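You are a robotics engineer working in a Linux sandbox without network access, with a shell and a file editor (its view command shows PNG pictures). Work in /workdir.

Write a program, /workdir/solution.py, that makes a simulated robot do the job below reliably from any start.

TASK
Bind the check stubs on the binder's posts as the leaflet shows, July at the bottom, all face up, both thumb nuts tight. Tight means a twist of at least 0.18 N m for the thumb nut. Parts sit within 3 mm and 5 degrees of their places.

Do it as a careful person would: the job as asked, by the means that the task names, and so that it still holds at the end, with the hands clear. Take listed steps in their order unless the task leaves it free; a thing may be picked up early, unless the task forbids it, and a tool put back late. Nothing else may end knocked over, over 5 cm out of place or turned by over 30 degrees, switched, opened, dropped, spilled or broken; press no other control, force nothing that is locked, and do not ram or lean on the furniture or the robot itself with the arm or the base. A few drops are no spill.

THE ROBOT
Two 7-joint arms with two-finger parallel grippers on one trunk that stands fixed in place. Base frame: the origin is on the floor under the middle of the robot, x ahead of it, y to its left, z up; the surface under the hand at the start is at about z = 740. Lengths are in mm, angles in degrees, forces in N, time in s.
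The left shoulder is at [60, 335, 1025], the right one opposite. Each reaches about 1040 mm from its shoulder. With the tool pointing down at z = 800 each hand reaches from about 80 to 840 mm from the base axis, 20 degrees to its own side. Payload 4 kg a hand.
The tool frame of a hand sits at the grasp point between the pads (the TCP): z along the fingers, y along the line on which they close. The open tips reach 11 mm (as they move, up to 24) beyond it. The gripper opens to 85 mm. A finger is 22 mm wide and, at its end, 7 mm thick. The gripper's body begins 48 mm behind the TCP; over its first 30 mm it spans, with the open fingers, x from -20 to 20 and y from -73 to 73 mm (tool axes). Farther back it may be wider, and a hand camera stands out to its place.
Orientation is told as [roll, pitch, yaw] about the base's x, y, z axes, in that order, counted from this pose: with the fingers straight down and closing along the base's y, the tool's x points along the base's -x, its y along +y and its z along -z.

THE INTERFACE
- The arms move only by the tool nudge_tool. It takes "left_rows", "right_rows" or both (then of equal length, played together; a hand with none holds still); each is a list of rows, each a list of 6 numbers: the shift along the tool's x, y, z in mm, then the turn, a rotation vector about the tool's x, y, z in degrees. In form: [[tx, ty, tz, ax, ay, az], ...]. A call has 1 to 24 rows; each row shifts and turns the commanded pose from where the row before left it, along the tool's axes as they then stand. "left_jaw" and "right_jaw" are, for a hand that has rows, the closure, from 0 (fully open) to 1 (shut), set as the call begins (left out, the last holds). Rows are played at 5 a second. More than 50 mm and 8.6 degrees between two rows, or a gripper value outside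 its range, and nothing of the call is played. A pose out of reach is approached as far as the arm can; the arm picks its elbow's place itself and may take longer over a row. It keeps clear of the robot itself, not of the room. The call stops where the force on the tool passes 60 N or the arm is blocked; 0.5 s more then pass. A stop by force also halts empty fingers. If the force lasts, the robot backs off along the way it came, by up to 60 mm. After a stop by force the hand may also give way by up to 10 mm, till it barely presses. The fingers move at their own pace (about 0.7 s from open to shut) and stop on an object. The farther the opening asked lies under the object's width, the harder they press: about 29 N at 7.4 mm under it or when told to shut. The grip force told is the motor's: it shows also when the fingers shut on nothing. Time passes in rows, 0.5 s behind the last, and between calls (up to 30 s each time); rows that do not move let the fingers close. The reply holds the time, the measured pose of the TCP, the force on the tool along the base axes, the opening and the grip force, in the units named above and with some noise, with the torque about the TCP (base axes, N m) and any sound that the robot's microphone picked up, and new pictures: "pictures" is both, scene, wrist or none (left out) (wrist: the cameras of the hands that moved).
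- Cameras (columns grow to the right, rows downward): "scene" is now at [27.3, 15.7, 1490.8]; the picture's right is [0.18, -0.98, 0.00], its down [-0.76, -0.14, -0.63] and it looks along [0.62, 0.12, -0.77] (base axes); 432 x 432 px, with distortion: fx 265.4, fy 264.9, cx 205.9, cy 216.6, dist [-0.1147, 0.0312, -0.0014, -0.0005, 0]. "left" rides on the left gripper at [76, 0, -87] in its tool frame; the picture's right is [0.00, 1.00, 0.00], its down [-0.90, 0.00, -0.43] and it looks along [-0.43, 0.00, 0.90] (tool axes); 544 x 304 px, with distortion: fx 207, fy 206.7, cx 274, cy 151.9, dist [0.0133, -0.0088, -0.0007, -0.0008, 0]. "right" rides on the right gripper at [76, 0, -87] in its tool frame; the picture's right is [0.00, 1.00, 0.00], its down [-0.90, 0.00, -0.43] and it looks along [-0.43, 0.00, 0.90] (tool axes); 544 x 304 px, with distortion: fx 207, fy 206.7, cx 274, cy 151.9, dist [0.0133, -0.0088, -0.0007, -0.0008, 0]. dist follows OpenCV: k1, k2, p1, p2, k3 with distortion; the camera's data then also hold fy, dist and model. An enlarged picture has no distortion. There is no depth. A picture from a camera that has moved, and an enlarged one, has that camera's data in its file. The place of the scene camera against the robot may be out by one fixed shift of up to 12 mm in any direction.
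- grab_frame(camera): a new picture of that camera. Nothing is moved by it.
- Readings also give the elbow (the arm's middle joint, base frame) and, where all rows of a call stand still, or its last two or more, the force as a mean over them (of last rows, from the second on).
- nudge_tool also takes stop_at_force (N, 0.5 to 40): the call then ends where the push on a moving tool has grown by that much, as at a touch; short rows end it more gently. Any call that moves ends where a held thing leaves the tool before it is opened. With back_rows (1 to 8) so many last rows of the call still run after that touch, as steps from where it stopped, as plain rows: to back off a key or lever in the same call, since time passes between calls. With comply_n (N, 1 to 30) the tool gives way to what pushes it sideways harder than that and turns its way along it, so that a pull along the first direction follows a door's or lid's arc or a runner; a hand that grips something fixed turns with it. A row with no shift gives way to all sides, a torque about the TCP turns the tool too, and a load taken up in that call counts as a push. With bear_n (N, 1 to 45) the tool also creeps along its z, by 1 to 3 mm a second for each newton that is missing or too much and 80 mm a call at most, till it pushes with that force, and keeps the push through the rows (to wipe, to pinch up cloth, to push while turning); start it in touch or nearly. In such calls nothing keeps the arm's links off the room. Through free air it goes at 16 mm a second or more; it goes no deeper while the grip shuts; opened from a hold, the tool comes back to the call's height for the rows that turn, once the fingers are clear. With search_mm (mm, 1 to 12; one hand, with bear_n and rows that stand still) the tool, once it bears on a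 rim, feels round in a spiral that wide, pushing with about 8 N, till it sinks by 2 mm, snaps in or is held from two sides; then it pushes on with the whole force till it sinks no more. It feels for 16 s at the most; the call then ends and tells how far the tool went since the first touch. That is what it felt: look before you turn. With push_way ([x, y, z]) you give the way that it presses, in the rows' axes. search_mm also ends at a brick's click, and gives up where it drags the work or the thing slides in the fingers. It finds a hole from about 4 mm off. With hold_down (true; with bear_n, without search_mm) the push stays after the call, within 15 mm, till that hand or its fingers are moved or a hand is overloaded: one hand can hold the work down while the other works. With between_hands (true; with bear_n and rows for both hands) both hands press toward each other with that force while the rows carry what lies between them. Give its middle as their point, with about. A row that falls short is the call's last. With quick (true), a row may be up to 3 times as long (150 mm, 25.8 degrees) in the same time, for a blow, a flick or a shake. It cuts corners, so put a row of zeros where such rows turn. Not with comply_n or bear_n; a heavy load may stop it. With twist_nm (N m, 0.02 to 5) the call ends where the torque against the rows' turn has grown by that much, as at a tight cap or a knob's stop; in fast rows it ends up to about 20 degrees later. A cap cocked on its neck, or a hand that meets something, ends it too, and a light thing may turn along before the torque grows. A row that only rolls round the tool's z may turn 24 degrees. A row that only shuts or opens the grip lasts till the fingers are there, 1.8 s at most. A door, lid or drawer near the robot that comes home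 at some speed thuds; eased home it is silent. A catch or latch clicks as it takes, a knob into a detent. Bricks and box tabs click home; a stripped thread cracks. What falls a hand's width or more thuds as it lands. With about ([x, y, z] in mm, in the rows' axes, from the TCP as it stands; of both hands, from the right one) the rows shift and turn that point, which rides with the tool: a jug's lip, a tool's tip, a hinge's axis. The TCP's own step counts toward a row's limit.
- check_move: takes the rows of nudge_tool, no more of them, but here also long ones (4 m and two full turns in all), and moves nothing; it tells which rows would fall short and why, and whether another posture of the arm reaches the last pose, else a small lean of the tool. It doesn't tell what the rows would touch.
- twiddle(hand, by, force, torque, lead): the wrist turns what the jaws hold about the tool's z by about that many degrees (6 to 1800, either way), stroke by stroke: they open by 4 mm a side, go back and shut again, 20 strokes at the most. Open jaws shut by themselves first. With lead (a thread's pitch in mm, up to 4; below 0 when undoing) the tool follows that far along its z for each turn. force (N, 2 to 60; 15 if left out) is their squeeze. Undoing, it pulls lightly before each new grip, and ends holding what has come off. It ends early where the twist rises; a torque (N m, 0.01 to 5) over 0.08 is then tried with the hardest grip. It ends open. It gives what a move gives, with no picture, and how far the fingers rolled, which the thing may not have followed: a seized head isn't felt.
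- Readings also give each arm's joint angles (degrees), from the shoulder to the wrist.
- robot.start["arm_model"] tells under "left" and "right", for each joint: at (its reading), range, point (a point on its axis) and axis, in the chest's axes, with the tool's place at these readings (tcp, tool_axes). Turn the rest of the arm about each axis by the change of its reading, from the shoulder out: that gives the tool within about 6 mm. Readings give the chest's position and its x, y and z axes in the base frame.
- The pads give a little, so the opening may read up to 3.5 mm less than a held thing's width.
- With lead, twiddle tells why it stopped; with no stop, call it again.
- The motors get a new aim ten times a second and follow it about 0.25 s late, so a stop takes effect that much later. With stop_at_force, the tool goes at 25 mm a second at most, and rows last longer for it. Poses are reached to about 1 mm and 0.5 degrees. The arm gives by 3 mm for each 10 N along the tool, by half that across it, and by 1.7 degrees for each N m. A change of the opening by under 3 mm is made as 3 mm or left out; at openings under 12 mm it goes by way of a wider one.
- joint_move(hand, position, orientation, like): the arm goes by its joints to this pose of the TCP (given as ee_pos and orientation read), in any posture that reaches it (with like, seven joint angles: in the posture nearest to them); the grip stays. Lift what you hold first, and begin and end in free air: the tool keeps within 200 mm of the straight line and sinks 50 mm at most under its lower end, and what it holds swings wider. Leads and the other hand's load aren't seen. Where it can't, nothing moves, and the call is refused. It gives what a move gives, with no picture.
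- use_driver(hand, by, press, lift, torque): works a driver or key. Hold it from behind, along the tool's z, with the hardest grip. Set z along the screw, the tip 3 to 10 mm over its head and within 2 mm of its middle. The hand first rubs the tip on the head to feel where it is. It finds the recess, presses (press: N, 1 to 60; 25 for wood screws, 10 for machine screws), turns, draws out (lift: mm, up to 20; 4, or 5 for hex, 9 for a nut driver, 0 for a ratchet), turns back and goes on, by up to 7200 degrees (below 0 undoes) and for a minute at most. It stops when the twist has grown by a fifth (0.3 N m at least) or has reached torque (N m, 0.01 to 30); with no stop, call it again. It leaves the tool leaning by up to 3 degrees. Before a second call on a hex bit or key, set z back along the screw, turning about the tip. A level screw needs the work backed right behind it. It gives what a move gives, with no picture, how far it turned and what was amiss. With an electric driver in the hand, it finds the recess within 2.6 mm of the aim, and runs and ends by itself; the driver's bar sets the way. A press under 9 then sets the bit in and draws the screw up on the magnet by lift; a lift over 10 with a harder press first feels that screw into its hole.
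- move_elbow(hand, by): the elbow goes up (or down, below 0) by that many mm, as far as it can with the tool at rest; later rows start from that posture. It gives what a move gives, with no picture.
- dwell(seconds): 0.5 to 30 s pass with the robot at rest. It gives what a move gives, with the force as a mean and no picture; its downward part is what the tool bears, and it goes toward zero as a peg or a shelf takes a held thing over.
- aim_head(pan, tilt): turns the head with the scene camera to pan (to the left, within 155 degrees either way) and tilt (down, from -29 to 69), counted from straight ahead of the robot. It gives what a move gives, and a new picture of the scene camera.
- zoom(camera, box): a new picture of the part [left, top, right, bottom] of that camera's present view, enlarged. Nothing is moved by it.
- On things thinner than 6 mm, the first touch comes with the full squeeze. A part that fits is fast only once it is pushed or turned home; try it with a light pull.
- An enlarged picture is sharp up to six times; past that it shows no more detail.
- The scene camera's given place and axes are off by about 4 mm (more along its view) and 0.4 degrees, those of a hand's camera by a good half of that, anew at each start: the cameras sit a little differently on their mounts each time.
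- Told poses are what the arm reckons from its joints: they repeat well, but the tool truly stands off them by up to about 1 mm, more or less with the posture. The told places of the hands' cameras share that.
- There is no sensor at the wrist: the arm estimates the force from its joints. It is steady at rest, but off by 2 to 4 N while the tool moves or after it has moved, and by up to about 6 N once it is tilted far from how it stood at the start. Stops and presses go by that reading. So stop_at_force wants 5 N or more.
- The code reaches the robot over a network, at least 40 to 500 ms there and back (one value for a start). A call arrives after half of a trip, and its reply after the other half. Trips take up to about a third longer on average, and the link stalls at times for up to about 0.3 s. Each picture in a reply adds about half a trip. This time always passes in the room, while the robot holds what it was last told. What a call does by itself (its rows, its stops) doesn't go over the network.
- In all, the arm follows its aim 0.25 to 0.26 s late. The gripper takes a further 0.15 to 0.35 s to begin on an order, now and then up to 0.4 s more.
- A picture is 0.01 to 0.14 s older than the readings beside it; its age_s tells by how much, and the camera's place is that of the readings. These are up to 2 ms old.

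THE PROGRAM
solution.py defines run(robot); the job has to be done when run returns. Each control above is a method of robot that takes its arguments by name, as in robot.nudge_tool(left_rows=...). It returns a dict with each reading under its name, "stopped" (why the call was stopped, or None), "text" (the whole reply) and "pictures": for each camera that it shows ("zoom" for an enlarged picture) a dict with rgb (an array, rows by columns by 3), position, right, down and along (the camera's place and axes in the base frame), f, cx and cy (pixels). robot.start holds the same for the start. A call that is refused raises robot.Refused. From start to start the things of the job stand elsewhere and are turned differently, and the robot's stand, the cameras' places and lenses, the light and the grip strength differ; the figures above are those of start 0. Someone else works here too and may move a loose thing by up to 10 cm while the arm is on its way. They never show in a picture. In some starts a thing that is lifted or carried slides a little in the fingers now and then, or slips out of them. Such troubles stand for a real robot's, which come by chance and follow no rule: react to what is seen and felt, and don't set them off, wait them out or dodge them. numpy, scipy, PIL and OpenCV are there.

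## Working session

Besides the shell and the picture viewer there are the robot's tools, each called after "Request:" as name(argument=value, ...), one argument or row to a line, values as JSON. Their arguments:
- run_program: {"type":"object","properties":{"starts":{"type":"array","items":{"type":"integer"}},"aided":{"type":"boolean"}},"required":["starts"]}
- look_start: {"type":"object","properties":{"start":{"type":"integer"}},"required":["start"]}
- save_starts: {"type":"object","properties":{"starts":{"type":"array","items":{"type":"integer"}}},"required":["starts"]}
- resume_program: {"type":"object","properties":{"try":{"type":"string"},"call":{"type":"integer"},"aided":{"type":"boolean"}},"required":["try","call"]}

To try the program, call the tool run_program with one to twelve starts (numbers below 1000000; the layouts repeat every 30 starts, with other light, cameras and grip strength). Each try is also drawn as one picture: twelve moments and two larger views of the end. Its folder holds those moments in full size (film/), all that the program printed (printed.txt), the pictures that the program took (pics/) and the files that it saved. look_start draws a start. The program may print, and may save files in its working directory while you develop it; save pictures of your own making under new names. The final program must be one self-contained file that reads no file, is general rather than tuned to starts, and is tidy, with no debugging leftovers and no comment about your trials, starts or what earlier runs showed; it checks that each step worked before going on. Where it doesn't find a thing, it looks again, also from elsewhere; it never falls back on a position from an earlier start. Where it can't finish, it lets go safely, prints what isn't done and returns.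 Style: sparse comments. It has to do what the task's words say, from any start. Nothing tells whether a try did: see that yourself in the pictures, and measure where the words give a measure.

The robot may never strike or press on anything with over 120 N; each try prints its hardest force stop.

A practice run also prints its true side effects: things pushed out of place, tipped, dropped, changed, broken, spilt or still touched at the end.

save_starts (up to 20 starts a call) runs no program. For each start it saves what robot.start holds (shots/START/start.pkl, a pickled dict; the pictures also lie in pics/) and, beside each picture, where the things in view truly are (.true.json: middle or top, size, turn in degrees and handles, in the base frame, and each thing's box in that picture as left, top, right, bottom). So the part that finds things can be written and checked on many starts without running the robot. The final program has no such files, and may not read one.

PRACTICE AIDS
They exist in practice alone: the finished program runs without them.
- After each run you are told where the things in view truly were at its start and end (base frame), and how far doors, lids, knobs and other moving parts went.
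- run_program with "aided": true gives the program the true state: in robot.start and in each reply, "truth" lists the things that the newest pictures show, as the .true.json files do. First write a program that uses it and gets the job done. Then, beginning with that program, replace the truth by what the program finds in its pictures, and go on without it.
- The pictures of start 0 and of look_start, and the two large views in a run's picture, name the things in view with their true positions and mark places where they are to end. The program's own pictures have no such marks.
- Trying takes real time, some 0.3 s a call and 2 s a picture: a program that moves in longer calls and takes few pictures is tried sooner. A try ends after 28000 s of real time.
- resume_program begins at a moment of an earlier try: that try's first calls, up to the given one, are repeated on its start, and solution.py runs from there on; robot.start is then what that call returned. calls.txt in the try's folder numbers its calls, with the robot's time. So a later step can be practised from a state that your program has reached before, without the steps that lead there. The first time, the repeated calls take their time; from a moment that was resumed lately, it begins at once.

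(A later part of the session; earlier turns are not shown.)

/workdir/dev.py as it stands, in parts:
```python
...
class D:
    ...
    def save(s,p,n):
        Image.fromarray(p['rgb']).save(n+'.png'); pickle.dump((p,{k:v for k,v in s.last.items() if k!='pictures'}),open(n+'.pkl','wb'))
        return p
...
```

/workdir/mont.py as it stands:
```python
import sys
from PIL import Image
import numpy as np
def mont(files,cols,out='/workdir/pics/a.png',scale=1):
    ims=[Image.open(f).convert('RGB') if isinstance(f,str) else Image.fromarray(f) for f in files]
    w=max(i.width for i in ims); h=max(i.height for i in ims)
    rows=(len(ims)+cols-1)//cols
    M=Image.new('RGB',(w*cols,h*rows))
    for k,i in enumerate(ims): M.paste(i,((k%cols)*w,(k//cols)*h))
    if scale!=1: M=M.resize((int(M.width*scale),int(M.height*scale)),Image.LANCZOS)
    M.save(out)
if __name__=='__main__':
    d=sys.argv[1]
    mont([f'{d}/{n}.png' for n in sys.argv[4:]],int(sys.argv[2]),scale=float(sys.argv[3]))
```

```bash
cd /workdir && cat src/20_view.py dbg.py build.py ed.py m.py
```

```text
# ---------------------------------------------------------------- pictures

def camera_pose(picture):
    pose = shift(*picture["position"])
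    axes = np.column_stack([picture["right"], picture["down"], picture["along"]])
    pose[:3, :3] = Rotation.from_matrix(axes).as_matrix()
    return pose


class View:
    """A picture with its camera; fix corrects the camera's told pose."""

    def __init__(self, picture, fix=np.eye(4)):
        self.picture = picture
        self.told = camera_pose(picture)
        self.pose = self.told @ fix
        self.eye = self.pose[:3, 3]
        self.rgb = np.asarray(picture["rgb"], np.float32)
        self.size = np.array(self.rgb.shape[1::-1])
        self.focal = np.array([picture["f"], picture.get("fy", picture["f"])])
        self.centre = np.array([picture["cx"], picture["cy"]])
        self.dist = picture.get("dist", np.zeros(5))

    def project(self, points, pose=None):
        local = apply(inv(self.pose if pose is None else pose), points)
        flat = np.clip(local[..., :2] / np.maximum(local[..., 2:], 1.0), -2.0, 2.0)
        x, y = flat[..., 0], flat[..., 1]
        k1, k2, p1, p2, _ = self.dist
        r2 = x * x + y * y
        gain = 1 + k1 * r2 + k2 * r2 * r2
        bent = np.stack([x * gain + 2 * p1 * x * y + p2 * (r2 + 2 * x * x),
                         y * gain + 2 * p2 * x * y + p1 * (r2 + 2 * y * y)], -1)
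        return bent * self.focal + self.centre

    def matrix(self):
        (fx, fy), (cx, cy) = self.focal, self.centre
        return np.array([[fx, 0, cx], [0, fy, cy], [0, 0, 1]]) @ self.told[:3, :3].T

    def inside(self, pixels):
        return np.all((pixels >= 1) & (pixels <= self.size - 2), -1)

    def sample(self, pixels):
        maps = pixels.astype(np.float32)
        return cv2.remap(self.rgb, maps[..., 0], maps[..., 1], cv2.INTER_CUBIC,
                         borderMode=cv2.BORDER_REPLICATE)

    def patch(self, frame, half, res):
        """The plane z = 0 of frame seen from straight above, and where it lies in the picture."""
        nx, ny = np.ceil(np.broadcast_to(half, 2) / res).astype(int)
        x, y = np.meshgrid(np.arange(-nx, nx + 1) * res, np.arange(-ny, ny + 1) * res)
        pixels = self.project(apply(frame, np.stack([x, y, 0 * x], -1)))
        return self.sample(pixels), self.inside(pixels)

    def cast(self, frame, points):
        """Where points given in frame appear on its plane z = 0."""
        eye = apply(inv(frame), self.eye)
        return (eye + (points - eye) * eye[2] / (eye[2] - points[..., 2:]))[..., :2]

    def grain(self, point):
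        """Millimetres per pixel at a point."""
        return np.linalg.norm(point - self.eye) / self.focal[0]


# An outline is an array of short segments: (n, 2 ends, xyz).

def line(a, b, step=1.0):
    count = max(2, int(np.linalg.norm(np.subtract(a, b)) / step))
    points = np.linspace(a, b, count + 1)
    return np.stack([points[:-1], points[1:]], 1)


def circle(radius, centre=(0, 0, 0), count=48, start=0.0, end=360.0):
    angle = np.radians(np.linspace(start, end, count + 1))
    points = radius * np.stack([np.cos(angle), np.sin(angle), 0 * angle], -1) + centre
    return np.stack([points[:-1], points[1:]], 1)


def polygon(corners, step=2.0):
    corners = [(x, y, 0.0) for x, y in corners]
    return np.concatenate([line(a, b, step) for a, b in zip(corners, corners[1:] + corners[:1])])


def rectangle(half_x, half_y, step=2.0):
    return polygon([(-half_x, -half_y), (half_x, -half_y), (half_x, half_y), (-half_x, half_y)], step)


def tone(rgb):
    return np.log(np.maximum(rgb, 0) + 30.0)


def edge_field(image, seen, blur=1.0, floor=0.03):
    """Edge directions as doubled angles, with a strength that saturates."""
    smooth = cv2.GaussianBlur(tone(image), (0, 0), blur)
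    gx, gy = np.gradient(smooth, axis=1), np.gradient(smooth, axis=0)
    xx, yy, xy = (gx * gx).sum(2), (gy * gy).sum(2), (gx * gy).sum(2)
    strength = np.sqrt(xx + yy) + 1e-6
    gain = seen / (strength * (strength + floor))
    return np.dstack([(xx - yy) * gain, 2 * xy * gain]).astype(np.float32)


def stencil(segments, res, half):
    middle, along = segments.mean(1) / res + half, segments[:, 1] - segments[:, 0]
    angle = 2 * np.arctan2(along[:, 0], -along[:, 1])
    value = np.stack([np.cos(angle), np.sin(angle)], -1) / len(segments)
    kernel = np.zeros((2 * half + 2, 2 * half + 2, 2), np.float32)
    base, part = np.floor(middle).astype(int), middle % 1
    for dx, dy in ((0, 0), (0, 1), (1, 0), (1, 1)):
        weight = np.abs(1 - dx - part[:, 0]) * np.abs(1 - dy - part[:, 1])
        np.add.at(kernel, (base[:, 1] + dy, base[:, 0] + dx), value * weight[:, None])
    return kernel[:-1, :-1]


def match_map(view, frame, outline, reach, res, turns=(0.0,), floor=0.03):
    """How well the outline fits at each turn and shift within the plane of frame."""
    shapes = [view.cast(frame, apply(turn(z=angle), outline)) for angle in turns]
    half = int(max(np.abs(shape).max() for shape in shapes) / res) + 2
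    steps = np.ceil(np.broadcast_to(reach, 2) / res)
    image, seen = view.patch(frame, (steps + half - 0.5) * res, res)
    field = edge_field(image, seen, floor=floor)
    return np.stack([cv2.matchTemplate(field, stencil(shape, res, half), cv2.TM_CCORR)
                     for shape in shapes])


def peak_shift(index, shape, res):
    return shift(*((np.array(index[::-1]) - (np.array(shape[::-1]) - 1) / 2) * res))


def search(view, frame, outline, reach, res, turns=(0.0,), floor=0.03):
    scores = match_map(view, frame, outline, reach, res, turns, floor)
    k, *index = np.unravel_index(scores.argmax(), scores.shape)
    return frame @ peak_shift(index, scores.shape[1:], res) @ turn(z=turns[k]), scores.max()


def candidates(view, frame, outline, reach, res, turns, spacing, count):
    """The best separate matches of a flat outline, as (pose, score)."""
    scores = match_map(view, frame, outline, reach, res, turns)
    best, angle = scores.max(0), scores.argmax(0)
    tops = np.argwhere(best == ndimage.maximum_filter(best, 2 * int(spacing / res) + 1))
    tops = tops[np.argsort(-best[tuple(tops.T)])[:count]]
    return [(frame @ peak_shift(top, best.shape, res) @ turn(z=turns[angle[tuple(top)]]), best[tuple(top)])
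            for top in tops]


def colour_at(view, pose, points):
    pixels = view.project(apply(pose, points))
    return np.median(view.sample(pixels[None])[0], 0)


def colour_gap(a, b):
    """How unlike two colours are, whatever the exposure."""
    pair = np.clip([a, b], 0, 255)
    light = np.log(pair + 10.0) - 0.3 * np.log(270.0 - pair)
    ratio = light[0] - light[1]
    return np.linalg.norm(ratio - ratio.mean()) + 0.15 * abs(ratio.mean())


def edge_hits(view, pose, outline, span):
    """For each segment: its middle, its normal in the picture and the best edge near it."""
    middle = outline.mean(1)
    world = apply(pose, middle)
    ends = view.project(apply(pose, outline))
    along = ends[:, 1] - ends[:, 0]
    normal = along[:, ::-1] * [1, -1] / np.linalg.norm(along, axis=1, keepdims=True)
    grain = np.linalg.norm(world - view.eye, axis=1) / view.focal[0]
    pixel = view.project(world)
    reach = max(span / grain.mean(), 1.5)
    steps = np.arange(-int(2 * reach) - 4, int(2 * reach) + 5) * 0.5
    profile = sum(tone(view.sample((pixel + k * along)[:, None] + steps[:, None] * normal[:, None]))
                  for k in (-0.4, -0.2, 0.0, 0.2, 0.4)) / 5
    slope = np.linalg.norm(ndimage.gaussian_filter1d(profile, 1.6, axis=1, order=1), axis=2) * 2
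    crest = np.zeros_like(slope, bool)
    crest[:, 2:-2] = (slope[:, 2:-2] >= slope[:, 1:-3]) & (slope[:, 2:-2] > slope[:, 3:-1])
    merit = crest * slope / (slope + 0.04) * np.exp(-0.5 * (steps / reach) ** 2)
    best = np.clip(merit.argmax(1), 1, len(steps) - 2)
    a, b, c = (slope[np.arange(len(best)), best + k] for k in (-1, 0, 1))
    offset = steps[best] + 0.25 * np.clip((a - c) / np.minimum(a - 2 * b + c, -1e-9), -1, 1)
    weight = view.inside(pixel) * (merit.max(1) > 0) * b * b / (b * b + 0.02 ** 2)
    return middle, normal, pixel + offset[:, None] * normal, weight, grain


def edge_errors(view, pose, hits, camera=None):
    middle, normal, target, _, grain = hits
    return ((view.project(apply(pose, middle), camera) - target) * normal).sum(1) * grain


SLIDE = (5, 5, 0, 0, 0, 0)
FLAT = (5, 5, 0, 0, 0, 5)


def fit(sights, pose, slack, spans):
    """Fits a pose to the edges in (view, outline) pairs; slack is its leeway per axis.

    Returns the pose and the share of the outlines that lies on edges."""
    slack = np.array(slack, float)
    free = np.flatnonzero(slack)
    step = np.zeros(6)
    for span in spans:
        hits = [edge_hits(view, pose @ twist(step), outline, span) for view, outline in sights]
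        weight = np.concatenate([hit[3] for hit in hits])
        scale = np.maximum(span / 3, 0.5 * np.concatenate([hit[4] for hit in hits]))

        def errors(trial):
            return np.concatenate([edge_errors(view, pose @ twist(trial), hit)
                                   for (view, _), hit in zip(sights, hits)]) / scale

        slopes = np.column_stack([errors(step + 0.01 * np.eye(6)[k]) for k in free])
        error = errors(step)
        slopes = (slopes - error[:, None]) / 0.01
        change = np.zeros(len(free))
        for _ in range(6):
            trust = weight / (1 + (error + slopes @ change) ** 2) ** 2
            normal = slopes.T @ (trust[:, None] * slopes) + np.diag(slack[free] ** -2)
            change = -np.linalg.solve(normal, slopes.T @ (trust * error) + step[free] / slack[free] ** 2)
        step[free] += change
    return pose @ twist(step), float(np.mean(weight * (np.abs(errors(step)) < 2)))


def crossing(sights):
    """The point nearest to the lines of sight in (view, pose) pairs."""
    rays = [pose[:3, 3] - view.eye for view, pose in sights]
    across = [np.eye(3) - np.outer(ray, ray) / (ray @ ray) for ray in rays]
    return np.linalg.solve(sum(across), sum(a @ view.eye for a, (view, _) in zip(across, sights)))


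def enlarge(robot, camera, pixels, size):
    """A picture of a camera, enlarged to the given pixels."""
    low, high = pixels.min(0), pixels.max(0)
    half = size / 2 * np.clip(((high - low) / size).max(), 1 / 6, 1.0)
    middle = np.clip((low + high) / 2, half, size - half)
    box = np.round(np.r_[middle - half, middle + half]).astype(int)
    return robot.zoom(camera=camera, box=box.tolist())["pictures"]["zoom"]


def exposure(whole, piece):
    """The gain that gives an enlarged picture the colours of the whole one."""
    pixels = np.mgrid[8:piece.size[0]:16, 8:piece.size[1]:16].T
    rays = np.dstack([pixels, np.ones(pixels.shape[:2])]) @ inv(piece.matrix()).T
    there = whole.sample(whole.project(piece.eye + 1000 * rays, whole.told))
    return np.median((there + 5) / (piece.sample(pixels) + 5), (0, 1))


def panorama(robot, camera, whole, points, focal):
    """One picture of a region at the given focal length, joined from enlarged ones."""
    power = focal / whole.focal[0]
    tile = whole.size / power
    pixels = np.clip(whole.project(points), 0, whole.size)
    low = np.minimum(pixels.min(0), whole.size - tile)
    high = np.maximum(pixels.max(0), low + tile)
    size = ((high - low) * power).astype(int)
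    cx, cy = (whole.centre - low) * power
    joined = dict(whole.picture, rgb=np.zeros((size[1], size[0], 3), np.uint8), dist=np.zeros(5),
                  f=focal, fy=focal, cx=cx, cy=cy)
    counts = np.ceil((high - low) / (0.93 * tile) - 0.08).astype(int)
    for y in np.linspace(low[1], high[1] - tile[1], counts[1]):
        for x in np.linspace(low[0], high[0] - tile[0], counts[0]):
            piece = View(enlarge(robot, camera, np.array([[x, y], [x, y] + tile]), whole.size))
            warp = View(joined).matrix() @ inv(piece.matrix())
            cover = cv2.warpPerspective(np.ones(piece.size[::-1], np.float32), warp, size) > 0.999
            rgb = cv2.warpPerspective(piece.rgb, warp, size)[cover]
            joined["rgb"][cover] = np.clip(rgb * exposure(whole, piece), 0, 255)
    return joined


import numpy as np, pickle, time
from PIL import Image
N=[0]; T0=time.time(); LOG=None
NAMES={'July':'july','Augu':'august','Sept':'september','thir':'third','Octo':'october','Nove':'november','Dece':'december','four':'fourth','cove':'binder cover','wash':'post washer','thum':'thumb nut','bind':'binder back'}
def fmt(x):
    import core
    if isinstance(x,np.ndarray) and x.shape==(4,4): return fmt(np.r_[x[:3,3],core.yaw_of(x),core.tilt_of(x)])
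    if isinstance(x,(np.ndarray,list,tuple)): return '['+' '.join(fmt(v) for v in x)+']'
    if isinstance(x,(float,np.floating)): return f'{x:.2f}' if abs(x)<10 else f'{x:.1f}'
    if x is None: return '-'
    return str(x)[:90]
def note(job,name,*vals,view=None,show=(),truth=None,quiet=False,scene=False,text=False):
    import core
    from viz import over
    global LOG
    if LOG is None: LOG=open('log.txt','a')
    rd={'t':0} if job is None else job.readings if hasattr(job,'readings') else job.hands[0].readings; tag=''
    if view is not None:
        N[0]+=1; tag=f'v{N[0]:03d}'
        n=name.split()[0]
        pickle.dump((view.picture,core.inv(view.told)@view.pose,[p for p,o in show]),open(f'{tag}_{n}.pkl','wb'))
        Image.fromarray(over(view,show,1,tag+' '+name)).save(f'{tag}_{n}.jpg',quality=85)
    tr=''
    if truth is not None and 'truth' in job.robot.start:
        T=list(rd.get('truth',[]))
        if scene or not T:
            r=job.robot.grab_frame(camera='scene'); T=list(r.get('truth',[]))
            for h in job.hands:
                if core.apart(h.aim,h.rest)>5: T+=job.robot.grab_frame(camera=h.name).get('truth',[])
        else: T=[]
        tr=' TRUE '+' '.join(sorted({fmt([*t['centre'],t['yaw'],t['tilt']]) for t in T if t['name'].startswith(NAMES[truth.name[:4]])})) if T else ''
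    line=f"{rd['t']:6.1f} {name} "+' '.join(fmt(v) for v in vals)+f' {tag}{tr}'
    if text: line+=' | '+' | '.join(l for l in rd['text'].split('\n') if l and not l.startswith(('left_','right_','chest','head','t:','truth')))[:330]
    LOG.write(line+'\n'); LOG.flush()
    if name.isupper(): print(line)
import glob,sys,re
text=''.join(open(f).read() for f in sorted(glob.glob('/workdir/src/*.py'))).rstrip('\n')+'\n'
open('/workdir/core.py','w').write(text)
clean=''.join(l for l in text.splitlines(True) if not l.rstrip().endswith('# DBG'))
open('/workdir/final.py','w').write(clean)
def edit(p,*pairs):
    p='/workdir/src/'+p
    s=open(p).read()
    for a,b in pairs:
        if isinstance(a,tuple):
            i=s.index(a[0]); j=s.index(a[1],i) if a[1] else len(s); s=s[:i]+b+s[j:]
        else:
            assert a in s,(p,a); s=s.replace(a,b)
    open(p,'w').write(s)
import sys,glob
from mont import mont
d=glob.glob(f'/workdir/runs/{sys.argv[1]}')[0]
fs=[glob.glob(f'{d}/v{int(n):03d}_*.jpg')[0] if n.isdigit() else f'{d}/{n}' for n in sys.argv[4:]]
mont(fs,int(sys.argv[2]),scale=float(sys.argv[3]))
```

```bash
cd /workdir && ls runs | tail -20 && grep -n "stroke\|nut " runs/028_start18/log.txt | tail -110 | cut -c1-170
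```

```text
024_start69
024_start74
024_start76
024_start79
024_start86
024_start89
025_start0
025_start18
026_start0
026_start18
027_start0
027_start18
027_start29
027_start3
028_start0
028_start14
028_start16
028_start18
028_start29
028_start3
181: 535.3 far thumb nut [669.7 -329.3 764.0 0.02 2.41] 0.86 0.64 [254.5 254.7 171.1] 0.81 v115
193: 567.9 far thumb nut [707.0 -196.7 764.0 0.01 1.50] 0.87 0.67 [254.7 254.5 195.7] 0.97 v122
200: 602.5 far thumb nut [705.5 -199.2 764.7 0.01 1.05] 0.86 0.67 [254.8 254.8 183.3] 0.88 v125
213: 642.2 nut [-1.36 -0.31 3.48 0.00 0.00 0.00] 847.5 0.88 v133
214: 660.8 stroke 270 0.00 1.90 24.9 [8.70 24.0] - 
215: 680.3 stroke 540 0.02 1.30 24.7 [9.60 24.0] - 
216: 699.7 stroke 810 -0.01 1.40 25.1 [7.80 24.0] - 
217: 719.3 stroke 1080 -0.10 1.30 25.0 [10.1 24.0] - 
218: 738.7 stroke 1350 0.11 1.30 24.7 [10.0 24.0] - 
219: 748.2 stroke 1377 0.02 0.10 24.8 [10.0 24.0] - 
220: 768.0 stroke 1647 0.02 1.30 24.8 [10.5 24.0] - 
221: 787.6 stroke 1917 0.15 1.40 24.7 [7.50 24.0] - 
222: 794.2 stroke 1944 -0.02 0.10 24.9 [9.00 24.0] - 
223: 805.8 stroke 2034 0.05 0.50 24.7 [8.60 24.0] - 
224: 817.7 stroke 2124 0.13 0.50 24.9 [9.80 24.0] - 
225: 827.0 stroke 2151 0.15 0.20 24.6 [10.7 24.4] - 
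226: 834.9 stroke 2178 0.19 0.20 24.6 [8.10 24.4] - 
227: 844.5 stroke 2205 0.19 0.20 24.4 [10.0 24.4] - 
228: 853.9 stroke 2232 0.27 0.50 25.2 [7.90 24.4] - 
230: 862.6 nut [-0.86 0.43 -2.43 0.00 0.00 0.00] 841.6 0.93 v135
232: 877.4 nut [-0.13 0.21 3.03 0.00 0.00 -0.00] 847.0 0.91 v137
233: 895.4 stroke 270 -0.01 4.90 24.3 [8.10 24.0] - 
235: 903.1 stroke 278 0.04 0.20 24.5 [9.10 24.0] - 
237: 910.8 stroke 286 0.02 0.10 24.7 [8.80 24.0] - 
238: 919.7 stroke 294 0.03 0.10 25.1 [7.80 24.0] - 
239: 927.7 stroke 302 0.01 0.30 24.5 [6.50 24.0] - 
240: 935.4 stroke 310 0.02 0.20 24.3 [9.70 24.0] - 
242: 942.9 stroke 318 0.01 0.20 24.6 [7.10 24.0] - 
243: 950.6 stroke 326 0.00 0.10 24.4 [8.00 24.0] - 
245: 958.2 stroke 334 0.05 -0.10 24.5 [7.30 24.0] - 
246: 967.3 stroke 342 0.02 0.10 24.9 [8.40 24.0] - 
247: 974.9 stroke 350 0.02 0.10 24.9 [8.30 24.0] - 
248: 982.4 stroke 358 0.04 0.20 25.1 [8.20 24.0] - 
249: 990.0 stroke 366 0.00 0.10 24.4 [8.40 24.0] - 
250: 997.8 stroke 374 0.01 0.00 24.6 [9.80 24.0] - 
251:1006.8 stroke 382 0.00 0.00 24.8 [8.50 24.0] - 
252:1014.3 stroke 390 0.07 0.10 24.5 [9.10 24.0] - 
253:1021.9 stroke 398 -0.03 0.10 24.5 [7.60 24.0] - 
254:1029.4 stroke 406 0.04 0.10 25.1 [8.20 24.0] - 
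256:1036.9 stroke 414 -0.01 0.10 25.2 [8.00 24.0] - 
257:1044.5 stroke 422 -0.01 0.10 25.0 [9.20 24.0] - 
258:1053.5 stroke 430 0.03 0.20 24.9 [10.4 24.0] - 
260:1061.2 stroke 438 0.04 0.20 24.6 [8.90 24.0] - 
262:1068.8 stroke 446 0.00 0.10 24.9 [8.80 24.0] - 
263:1076.3 stroke 454 -0.01 0.10 25.2 [7.40 24.0] - 
264:1084.0 stroke 462 0.03 0.10 25.4 [8.10 24.0] - 
265:1091.6 stroke 470 0.00 0.30 24.7 [9.80 24.0] - 
267:1102.1 stroke 478 0.04 0.10 24.8 [9.00 24.0] - 
268:1109.6 stroke 486 0.06 0.10 25.1 [9.50 24.0] - 
269:1117.3 stroke 494 0.05 0.00 25.0 [8.60 24.0] - 
270:1125.0 stroke 502 -0.02 0.10 24.6 [9.80 24.0] - 
272:1133.0 stroke 510 0.01 0.10 24.8 [9.40 24.0] - 
274:1142.2 stroke 518 0.08 0.10 24.6 [8.90 24.0] - 
276:1149.7 stroke 526 0.04 0.10 24.8 [8.00 24.0] - 
277:1157.4 stroke 534 0.04 0.20 24.5 [8.20 24.0] - 
278:1165.2 stroke 542 0.04 0.10 24.8 [6.40 24.0] - 
279:1172.9 stroke 550 0.01 0.00 24.5 [9.20 24.0] - 
281:1180.5 stroke 558 0.02 0.20 24.9 [8.70 24.0] - 
283:1189.5 stroke 566 -0.01 0.10 25.3 [9.70 24.0] - 
285:1197.1 stroke 574 0.00 0.10 25.2 [7.50 24.0] - 
286:1205.2 stroke 582 0.01 0.20 25.1 [9.80 24.0] - 
287:1212.7 stroke 590 0.02 -0.20 25.0 [7.90 24.0] - 
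288:1220.3 stroke 598 -0.02 0.20 25.1 [10.0 24.0] - 
290:1229.6 stroke 606 0.00 0.10 25.0 [9.00 24.0] - 
292:1237.1 stroke 614 0.04 0.10 25.2 [7.60 24.0] - 
294:1244.6 stroke 622 0.00 0.20 25.0 [8.40 24.0] - 
295:1252.4 stroke 630 0.03 0.10 24.8 [8.70 24.0] - 
296:1259.9 stroke 638 0.06 0.10 24.0 [9.20 24.0] - 
297:1267.4 stroke 646 0.01 0.10 24.8 [8.90 24.0] - 
298:1276.8 stroke 654 0.02 0.10 24.9 [7.10 24.0] - 
299:1284.7 stroke 662 0.00 0.10 24.9 [10.3 24.0] - 
301:1292.4 stroke 670 0.03 0.10 25.0 [7.80 24.0] - 
302:1300.2 stroke 678 -0.02 0.10 25.1 [7.00 24.0] - 
303:1307.8 stroke 686 0.02 0.20 24.6 [9.20 24.0] - 
305:1315.3 stroke 694 0.03 0.10 24.3 [9.40 24.0] - 
306:1324.7 stroke 702 0.00 0.10 24.6 [7.70 24.0] - 
308:1332.3 stroke 710 0.01 0.10 24.6 [6.80 24.0] - 
309:1341.1 stroke 718 -0.01 0.10 24.6 [8.20 24.0] - 
310:1348.8 stroke 726 0.00 0.10 24.9 [7.60 24.0] - 
311:1356.4 stroke 734 -0.01 0.10 25.0 [7.70 24.0] - 
313:1366.0 stroke 742 0.00 0.20 25.0 [9.30 24.0] - 
```

```bash
cd /workdir && grep -n -A28 "far third" runs/028_start16/log.txt | head -120 | cut -c1-230
```

```text
78: 312.8 far third quarter divider [339.7 -429.3 768.0 -89.7 3.02] 0.53 0.70 [101.4 129.2 122.0] 0.22 v054
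79- 315.5 near [341.4 -429.0 768.9 -89.8 2.87] 0.47 0.42 v055
80- 323.9 survey [0 0 0 1 1 1 1 1 1 3 3 3 3] v056
81: 342.9 far third quarter divider [339.2 -431.3 769.1 90.3 1.88] 0.52 0.68 [100.8 128.8 122.5] 0.22 v057
82- 350.9 near [344.7 -424.6 766.4 90.3 4.43] 0.42 0.51 v058
83- 356.6 down -1.92 [-0.40 -0.10 1.20] - 
84- 360.7 shut 49.9 0.20 [0.00 -0.10 0.30] 
85- 360.7 TROUBLE   TRUE [534.0 92.0 752.0 -88.0 13]
86- 370.4 seated [0.45 -0.23 -1.23 0.00 0.00 0.27] 0.96 [52.1 100.9 62.6] 0.54 0.20 v059
87: 374.9 far third quarter divider [341.4 -405.7 743.6 90.3 9.62] 0.54 0.69 [84.6 112.3 105.4] 0.21 v060
88- 377.9 near [343.5 -406.1 745.2 90.2 7.36] 0.48 0.58 v061
89- 382.8 down 7.70 [1.10 -0.40 2.30] stopped in row 6 (right hand): the force on the tool changed by as much as was asked; the  
90- 382.8 TROUBLE   TRUE [534.0 92.0 752.0 -88.0 13]
91- 391.8 seated [1.07 -0.05 -0.97 0.00 0.00 0.25] 0.91 [52.0 102.3 61.7] 0.56 0.21 v062
92: 396.0 far third quarter divider [343.0 -379.5 749.9 -89.8 5.84] 0.53 0.69 [81.1 106.2 99.4] 0.19 v063
93- 403.9 near [342.9 -383.8 747.1 -89.9 1.91] 0.49 0.53 v064
94- 409.2 down 0.38 [0.90 -1.80 6.40] - 
95- 413.3 shut 51.5 4.30 [6.00 -2.30 6.60] 
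96- 415.4 TROUBLE   TRUE [534.0 92.0 752.0 -88.0 13]
97- 429.1 seated [0.91 -0.26 -1.04 0.00 0.00 0.24] 0.97 [55.8 107.9 66.6] 0.54 0.20 v065
98: 437.7 far third quarter divider [336.8 -354.3 741.0 90.1 2.82] 0.52 0.71 [93.5 119.0 111.7] 0.21 v066
99- 445.7 near [340.9 -350.0 741.7 90.1 1.53] 0.46 0.59 v067
100- 450.9 down 5.81 [-2.10 -1.40 0.90] stopped in row 8 (right hand): the force on the tool changed by as much as was asked; the  
101- 450.9 TROUBLE   TRUE [534.0 92.0 752.0 -88.0 13]
102- 460.0 seated [0.92 -0.21 -0.82 0.00 0.00 0.23] 0.91 [53.0 103.4 63.2] 0.55 0.21 v068
103: 464.1 far third quarter divider [337.1 -321.2 741.7 90.2 3.26] 0.52 0.70 [80.9 106.5 99.1] 0.20 v069
104- 466.8 near [340.9 -320.5 741.2 90.1 1.38] 0.45 0.56 v070
105- 471.8 down 7.22 [0.50 -1.70 2.30] stopped in row 6 (right hand): the force on the tool changed by as much as was asked; the  
106- 471.8 TROUBLE   TRUE [534.0 92.0 752.0 -88.0 13]
107- 480.8 seated [1.17 -0.13 -0.98 0.00 0.00 0.21] 0.95 [54.1 104.8 63.0] 0.56 0.22 v071
108: 485.0 far third quarter divider [337.0 -303.8 741.3 -89.9 1.53] 0.52 0.72 [80.7 106.0 99.1] 0.19 v072
109- 493.0 near [337.0 -295.6 740.9 -90.2 5.25] 0.45 0.58 v073
110- 498.0 down 4.42 [-0.50 -3.40 1.40] stopped in row 7 (right hand): the force on the tool changed by as much as was asked; the  
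111- 498.0 TROUBLE   TRUE [534.0 92.0 752.0 -88.0 13]
112- 511.6 seated [0.65 -0.26 -1.54 0.00 0.00 0.25] 0.96 [50.0 96.8 58.8] 0.56 0.22 v074
113: 520.3 far third quarter divider [337.0 -280.3 743.9 -89.9 1.76] 0.52 0.68 [98.2 125.0 117.5] 0.22 v075
114- 528.2 near [336.8 -272.2 742.6 -89.9 6.63] 0.46 0.68 v076
115- 533.8 down 1.50 [1.80 -2.30 1.90] stopped in row 8 (right hand): the force on the tool changed by as much as was asked; the  
116- 537.9 shut 52.7 7.50 [-0.90 -3.50 2.70] 
117- 540.0 TROUBLE   TRUE [534.0 92.0 752.0 -88.0 13]
118- 549.3 seated [0.80 -0.10 -1.19 0.00 0.00 0.29] 0.95 [55.0 106.6 65.0] 0.55 0.21 v077
```

```bash
cd /workdir && grep -n -A45 "far washer" runs/028_start29/log.txt | head -70 | cut -c1-330; ls runs/028_start29 | grep -v "^v[0-9]"; ls runs/028_start29/film
```

```text
144: 495.3 far washer [636.0 86.9 754.1 -0.00 1.00] 0.93 0.99 [120.8 129.0 140.6] 0.10 v093
145- 497.5 near [635.3 87.1 750.0 -0.01 1.16] 0.92 0.89 v094
146- 502.5 down 0.60 [-0.30 -0.30 3.40] - 
147- 506.5 shut 20.7 43.1 [0.30 -0.50 4.00] 
148- 511.5 tip [525.8 -146.7 840.0 78.0 0.00] 0.71 v095
149- 511.5 held [-0.00 -0.52 -0.55 0.17 0.28 -0.00] 0.79 v096
150- 514.3 held [0.06 0.32 0.04 0.10 0.07 0.00] 0.91 v097
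151- 514.3 miss [0.29 0.36 0.50] 
152- 517.0 held [0.12 -0.06 0.50 0.09 -0.19 -0.00] 0.93 v098
153- 517.0 enter 0.50 5.01 [-0.23 -0.30 -5.01 0.00 0.00 -0.12] [-0.60 -0.20 1.50] - 
154- 519.2 low 1.99 [0.30 0.30 0.50] 20.7 - 
155- 523.4 seated [0.45 -0.28 0.00 0.00 0.00 -0.00] 1.00 [104.5 108.8 115.5] 0.09 0.52 v099
156: 532.4 far washer [821.6 123.2 750.9 0.00 0.48] 0.95 1.00 [155.8 162.7 170.9] 0.06 v100
157- 534.7 near [822.8 122.4 747.1 0.00 0.16] 0.74 0.94 v101
158- 539.7 down -0.41 [0.20 -0.20 1.80] - 
159- 543.3 shut 20.7 43.0 [0.10 0.50 1.20] 
160- 547.1 missed [548.5 -96.7 906.0 -77.6 14.3] 323.8 [-0.00 0.00 0.00 0.00 0.00 -0.00]  | left joints allow a turn about the tool's z of: [340.0, -40.0] | heard: thud | stopped in row 5 (left hand): the held thing left the tool; the commanded pose is now the measured one
161- 547.1 TROUBLE   TRUE [527.0 -147.0 825.0 115.0 0] [773.0 35.0 753.0 -27.0 90]
162- 565.1 seated [0.02 0.45 0.00 0.00 0.00 -0.00] 0.42 [16.6 4.82 5.19] 0.88 0.38 v102
163: 570.3 far washer [510.9 -331.0 760.1 0.00 1.03] 0.21 0.38 [92.5 86.0 73.7] 0.34 v103
164- 574.3 survey [0 0 0 0 0 0 0 0 0 0 0 2 2] v104
165- 584.2 survey [0 0 0 0 0 0 0 0 0 0 0 0 0] v105
166- 596.5 survey [0 0 0 0 0 0 0 0 0 0 0 0 0] v106
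167- 608.6 survey [0 0 0 0 0 0 0 0 0 0 0 1 1] v107
168- 620.9 survey [0 0 0 0 0 0 0 0 0 2 2 0 0] v108
169: 628.1 far washer [606.3 -335.2 752.0 0.00 0.71] 0.37 0.45 [254.5 252.3 140.8] 1.13 v109
170: 636.3 far washer [609.4 112.6 739.8 0.00 0.17] 0.35 0.32 [61.0 51.3 41.5] 0.49 v110
171- 640.6 TROUBLE   TRUE [527.0 -147.0 825.0 115.0 0] [773.0 35.0 753.0 -27.0 90]
172- 645.0 seated [-0.48 0.44 0.00 0.00 0.00 -0.00] 0.44 [13.8 4.49 4.73] 0.82 0.39 v111
173- 649.4 survey [0 0 0 0 0 0 0 0 0 0 0 2 2] v112
174- 659.3 survey [0 0 0 0 0 0 0 0 0 0 0 0 0] v113
175- 671.3 survey [0 0 0 0 0 0 0 0 0 0 0 0 0] v114
176- 683.6 survey [0 0 0 0 0 0 0 0 0 0 0 1 1] v115
177- 695.8 survey [0 0 0 0 0 0 0 0 0 1 1 0 0] v116
178: 702.9 far washer [606.7 -335.3 752.3 0.00 0.33] 0.38 0.47 [250.8 245.8 138.0] 1.06 v117
179- 707.0 TROUBLE   TRUE [527.0 -147.0 825.0 115.0 0] [773.0 35.0 753.0 -27.0 90]
180- 711.4 seated [-0.06 -0.12 0.00 0.00 0.00 -0.00] 0.51 [17.6 5.44 5.71] 0.88 0.38 v118
181- 715.8 survey [0 0 0 0 0 0 0 0 0 0 0 2 2] v119
182- 725.6 survey [0 0 0 0 0 0 0 0 0 0 0 0 0] v120
183- 737.8 survey [0 0 0 0 0 0 0 0 0 0 0 0 0] v121
184- 750.0 survey [0 0 0 0 0 0 0 0 0 0 0 1 1] v122
185- 762.0 survey [0 0 0 0 0 0 0 0 0 1 1 0 0] v123
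186: 769.1 far washer [606.9 -335.2 753.3 0.00 1.12] 0.38 0.47 [246.2 240.5 135.6] 1.00 v124
187- 773.2 TROUBLE   TRUE [527.0 -147.0 825.0 115.0 0] [773.0 35.0 753.0 -27.0 90]
188- 777.6 seated [-0.00 -0.22 0.00 0.00 0.00 -0.00] 0.49 [15.4 4.56 4.97] 0.86 0.37 v125
189- 782.0 survey [0 0 0 0 0 0 0 0 0 0 0 2 2] v126
190- 791.6 survey [0 0 0 0 0 0 0 0 0 0 0 0 0] v127
191- 803.9 survey [0 0 0 0 0 0 0 0 0 0 0 0 0] v128
192- 816.1 survey [0 0 0 0 0 0 0 0 0 0 0 1 1] v129
193- 828.3 survey [0 0 0 0 0 0 0 0 0 1 1 0 0] v130
194: 835.5 far washer [606.4 -335.1 751.3 0.00 0.49] 0.38 0.46 [255.0 253.7 144.1] 1.13 v131
195- 839.5 TROUBLE   TRUE [527.0 -147.0 825.0 115.0 0] [773.0 35.0 753.0 -27.0 90]
196- 843.9 seated [0.05 -0.29 0.00 0.00 0.00 -0.00] 0.48 [16.5 5.14 5.82] 0.85 0.35 v132
197- 848.3 survey [0 0 0 0 0 0 0 0 0 0 0 2 2] v133
198- 858.3 survey [0 0 0 0 0 0 0 0 0 0 0 0 0] v134
199- 870.6 survey [0 0 0 0 0 0 0 0 0 0 0 0 0] v135
200- 882.8 survey [0 0 0 0 0 0 0 0 0 0 0 1 1] v136
201- 895.2 survey [0 0 0 0 0 0 0 0 0 1 1 0 0] v137
202: 902.3 far washer [606.2 -335.3 751.2 0.00 0.61] 0.38 0.47 [234.9 230.6 129.5] 0.91 v138
203- 906.3 TROUBLE   TRUE [527.0 -147.0 825.0 115.0 0] [773.0 35.0 753.0 -27.0 90]
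204- 910.6 seated [0.85 -0.26 0.00 0.00 0.00 -0.00] 0.54 [18.8 5.27 6.00] 0.91 0.37 v139
205- 915.1 survey [0 0 0 0 0 0 0 0 0 0 0 2 2] v140
206- 925.0 survey [0 0 0 0 0 0 0 0 0 0 0 0 0] v141
207- 937.2 survey [0 0 0 0 0 0 0 0 0 0 0 0 0] v142
208- 949.4 survey [0 0 0 0 0 0 0 0 0 0 0 1 1] v143
209- 961.4 survey [0 0 0 0 0 0 0 0 0 1 1 0 0] v144
210: 968.5 far washer [606.1 -335.0 750.1 0.00 0.34] 0.38 0.47 [250.4 246.5 141.3] 1.04 v145
211- 972.6 TROUBLE   TRUE [527.0 -147.0 825.0 115.0 0] [773.0 35.0 753.0 -27.0 90]
212- 977.1 seated [0.36 0.04 0.00 0.00 0.00 -0.00] 0.48 [19.4 5.96 6.28] 0.89 0.38 v146
calls.txt
film
film.png
log.txt
pics
printed.txt
solution.py
00_0s.png
01_61s.png
02_100s.png
03_172s.png
04_245s.png
05_390s.png
06_537s.png
07_685s.png
08_755s.png
09_840s.png
10_907s.png
11_978s.png
```

```bash
cd /workdir && sed -n 40,78p runs/028_start16/log.txt | cut -c1-230; python3 m.py 028_start16 3 1 49 50 51 52 53 54 55 57 58
```

```text
 136.1 held [0.03 -0.32 0.12 0.00 -1.05 0.01] 0.85 v032
 136.1 enter 0.33 4.87 [-0.11 -0.64 -4.87 -0.00 -0.00 0.19] [0.20 0.10 0.80] - 
 141.8 low 1.14 [2.30 1.00 1.90] 53.9 - 
 146.7 seated [1.28 -0.04 0.62 0.00 0.00 -0.53] 0.92 [151.4 84.2 114.0] 0.14 0.16 v033
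 159.4 far August stubs [426.2 252.2 764.2 -89.9 0.26] 0.91 0.89 [184.3 171.7 68.9] 0.16 v034
 162.3 near [426.8 251.9 763.4 -89.9 0.54] 0.87 0.64 v035
 168.2 down -1.11 [-1.70 0.50 -0.20] - 
 172.2 shut 53.9 22.6 [-1.70 0.30 -0.40] 
 177.6 missed [605.2 -70.9 895.0 102.5 0.14] 139.2 [0.00 -0.00 0.00 -0.00 -0.00 0.00]  | left joints allow a turn about the tool's z of: [270.0, -180.0] | stopped in row 13 (left hand): the held thing left the tool; the commanded 
 177.6 TROUBLE   TRUE [535.0 114.0 759.0 -152.0 8]
 191.8 seated [1.00 1.26 1.17 0.00 0.00 -0.07] 0.83 [165.6 91.2 123.8] 1.00 0.15 v036
 196.7 survey [0 1 1 1 1 1 1 1 1 3 3 3 3] v037
 213.3 far August stubs [535.0 115.5 765.9 -152.4 6.53] 0.76 0.91 [148.6 131.5 47.9] 0.22 v038
 216.1 near [535.8 115.6 764.5 -152.3 7.39] 0.89 0.75 v039
 222.0 down -0.99 [0.10 1.80 1.60] - 
 226.2 shut 53.9 22.7 [0.20 1.40 0.90] 
 233.2 tip [562.0 -156.2 840.0 102.9 0.00] 0.88 v040
 233.2 tip [544.4 -78.0 840.0 102.9 0.00] 0.75 v041
 233.2 held [1.25 0.98 -0.93 0.00 -0.04 -0.28] 0.92 v042
 237.8 held [-0.35 -0.09 0.23 0.00 0.37 0.01] 0.94 v043
 237.8 miss [0.34 0.29 0.26] 
 241.2 held [0.12 -0.09 -0.29 0.00 0.21 0.01] 0.97 v044
 241.2 enter 0.29 5.06 [0.45 0.00 -5.06 0.00 -0.00 -0.21] [-0.90 -0.10 -0.70] - 
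 246.5 low 0.84 [-0.40 1.80 0.00] 53.9 - 
 251.3 seated [-0.06 0.34 0.63 0.00 0.00 0.34] 0.85 [162.0 146.2 56.5] 0.17 1.09 v045
 264.2 far September stubs [427.7 -291.2 763.7 -91.8 0.47] 0.87 0.83 [106.5 175.0 123.8] 0.09 v046
 267.1 near [427.7 -290.9 763.3 -91.8 1.23] 0.86 0.85 v047
 273.1 down -0.83 [-0.70 -2.10 1.30] - 
 277.1 shut 53.9 22.9 [-1.10 -2.00 -0.70] 
 287.4 tip [562.4 -157.3 840.0 102.6 0.00] 0.71 v048
 287.4 tip [544.5 -79.3 840.0 102.6 0.00] 0.65 v049
 287.4 held [-2.59 0.64 -0.75 0.00 0.14 -0.06] 0.86 v050
 291.8 held [-0.18 -0.14 0.14 -0.00 -0.12 0.11] 0.86 v051
 291.8 miss [0.56 0.21 0.57] 
 295.0 held [-0.05 0.11 0.21 -0.00 -0.19 -0.06] 0.83 v052
 295.0 enter 0.21 4.42 [-0.37 -0.54 -4.42 0.00 0.00 -0.14] [0.00 -2.20 -0.20] - 
 299.6 low 1.38 [0.20 -2.10 0.10] 53.9 - 
 304.4 seated [1.01 -0.09 1.14 0.00 0.00 0.23] 0.92 [56.1 109.2 66.9] 0.20 1.06 v053
 312.8 far third quarter divider [339.7 -429.3 768.0 -89.7 3.02] 0.53 0.70 [101.4 129.2 122.0] 0.22 v054
```

View /workdir/pics/a.png

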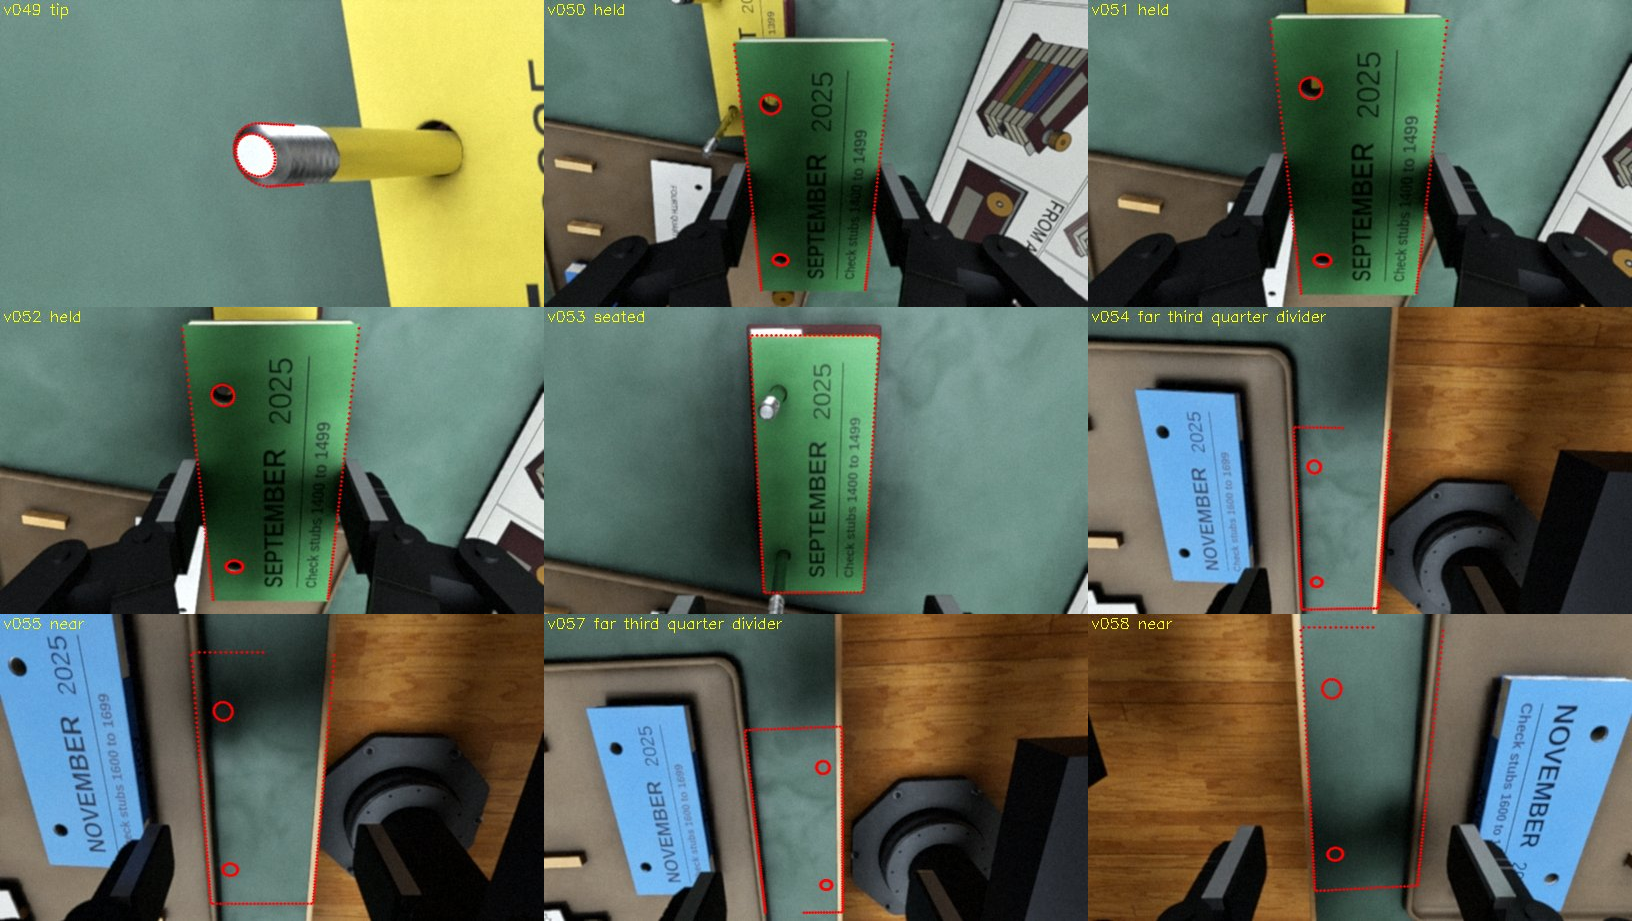

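```bash
cd /workdir && python3 -c "
from PIL import Image
import glob
ims=[Image.open(glob.glob(f'runs/028_start16/v{n:03d}_*.jpg')[0]) for n in (37,56)]
print([i.size for i in ims])
w,h=ims[0].size
out=Image.new('RGB',(w,2*int(h*0.6)))
for k,i in enumerate(ims): out.paste(i.crop((0,int(h*0.4),w,h)),(0,k*int(h*0.6)))
out.save('pics/a.png')
"; python3 m.py 028_start16 3 1 38 39 45 >/dev/null; cp pics/a.png pics/b.png; python3 -c "
from PIL import Image
import glob
ims=[Image.open(glob.glob(f'/workdir/runs/028_start16/v{n:03d}_*.jpg')[0]) for n in (56,)]
ims[0].save('/workdir/pics/a.png')"
```

```text
[(1519, 836), (1519, 836)]
```

View /workdir/pics/a.png

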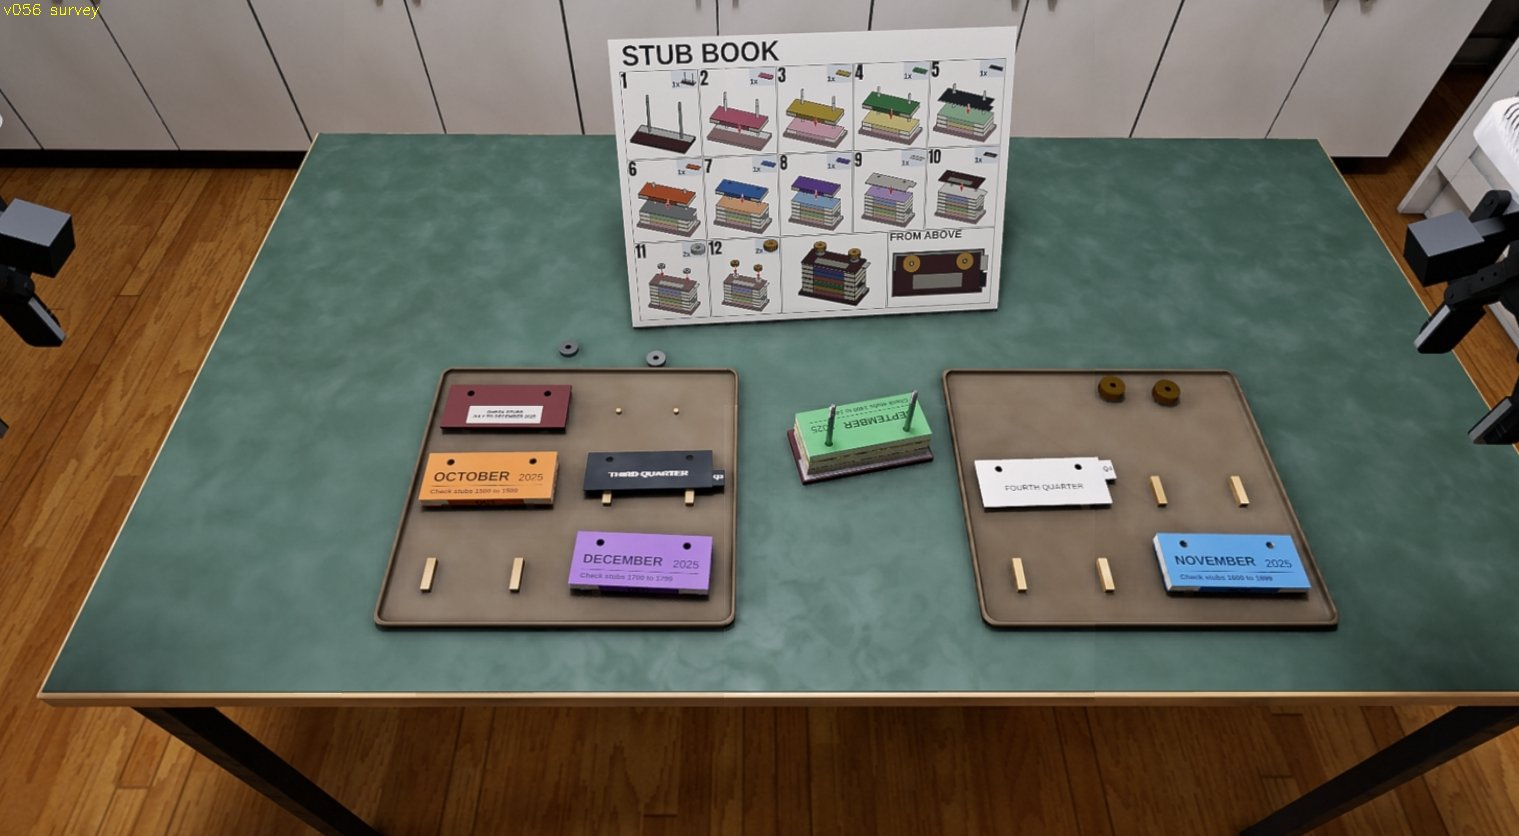

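View /workdir/pics/b.png

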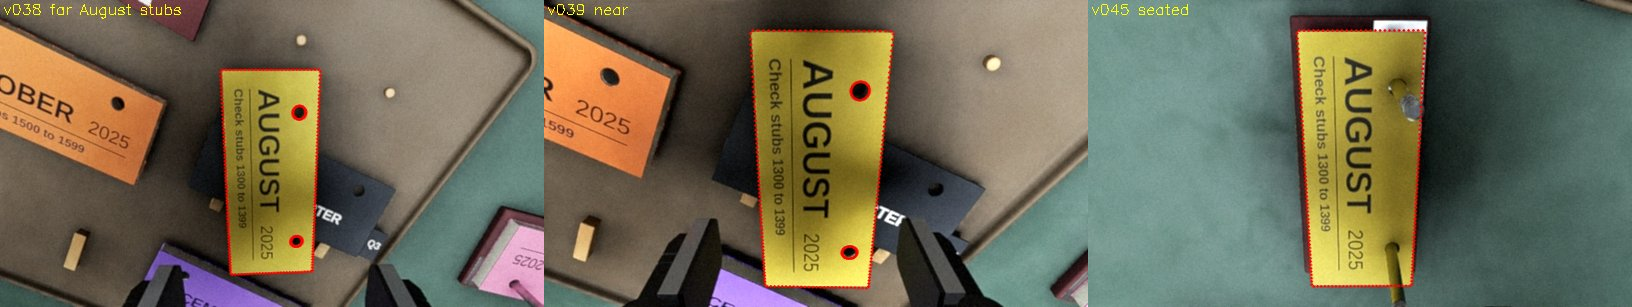

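```bash
cd /workdir && python3 m.py 028_start29 2 1 100 101 102 103; cp pics/a.png pics/b.png; python3 -c "
from PIL import Image
import glob
a=Image.open(glob.glob('runs/028_start29/v104_*.jpg')[0]); print(a.size)
a.crop((300,0,1300,620)).save('pics/a.png')"; awk '$2>535 && $2<570' runs/028_start29/calls.txt | cut -c1-200 | head -40; head -5 runs/028_start29/calls.txt | cut -c1-200
```

```text
(1518, 837)
284 537.0 s nudge_tool
285 539.7 s nudge_tool
286 541.1 s nudge_tool
287 543.3 s nudge_tool
288 545.1 s nudge_tool
289 547.1 s nudge_tool
290 547.4 s grab_frame
291 547.9 s grab_frame
292 550.4 s nudge_tool
293 551.7 s nudge_tool
294 557.3 s nudge_tool
295 560.7 s nudge_tool
296 565.1 s nudge_tool
297 565.3 s zoom
1 4.1 s joint_move
2 17.5 s joint_move
3 18.9 s aim_head
4 19.3 s zoom
5 19.7 s zoom
```

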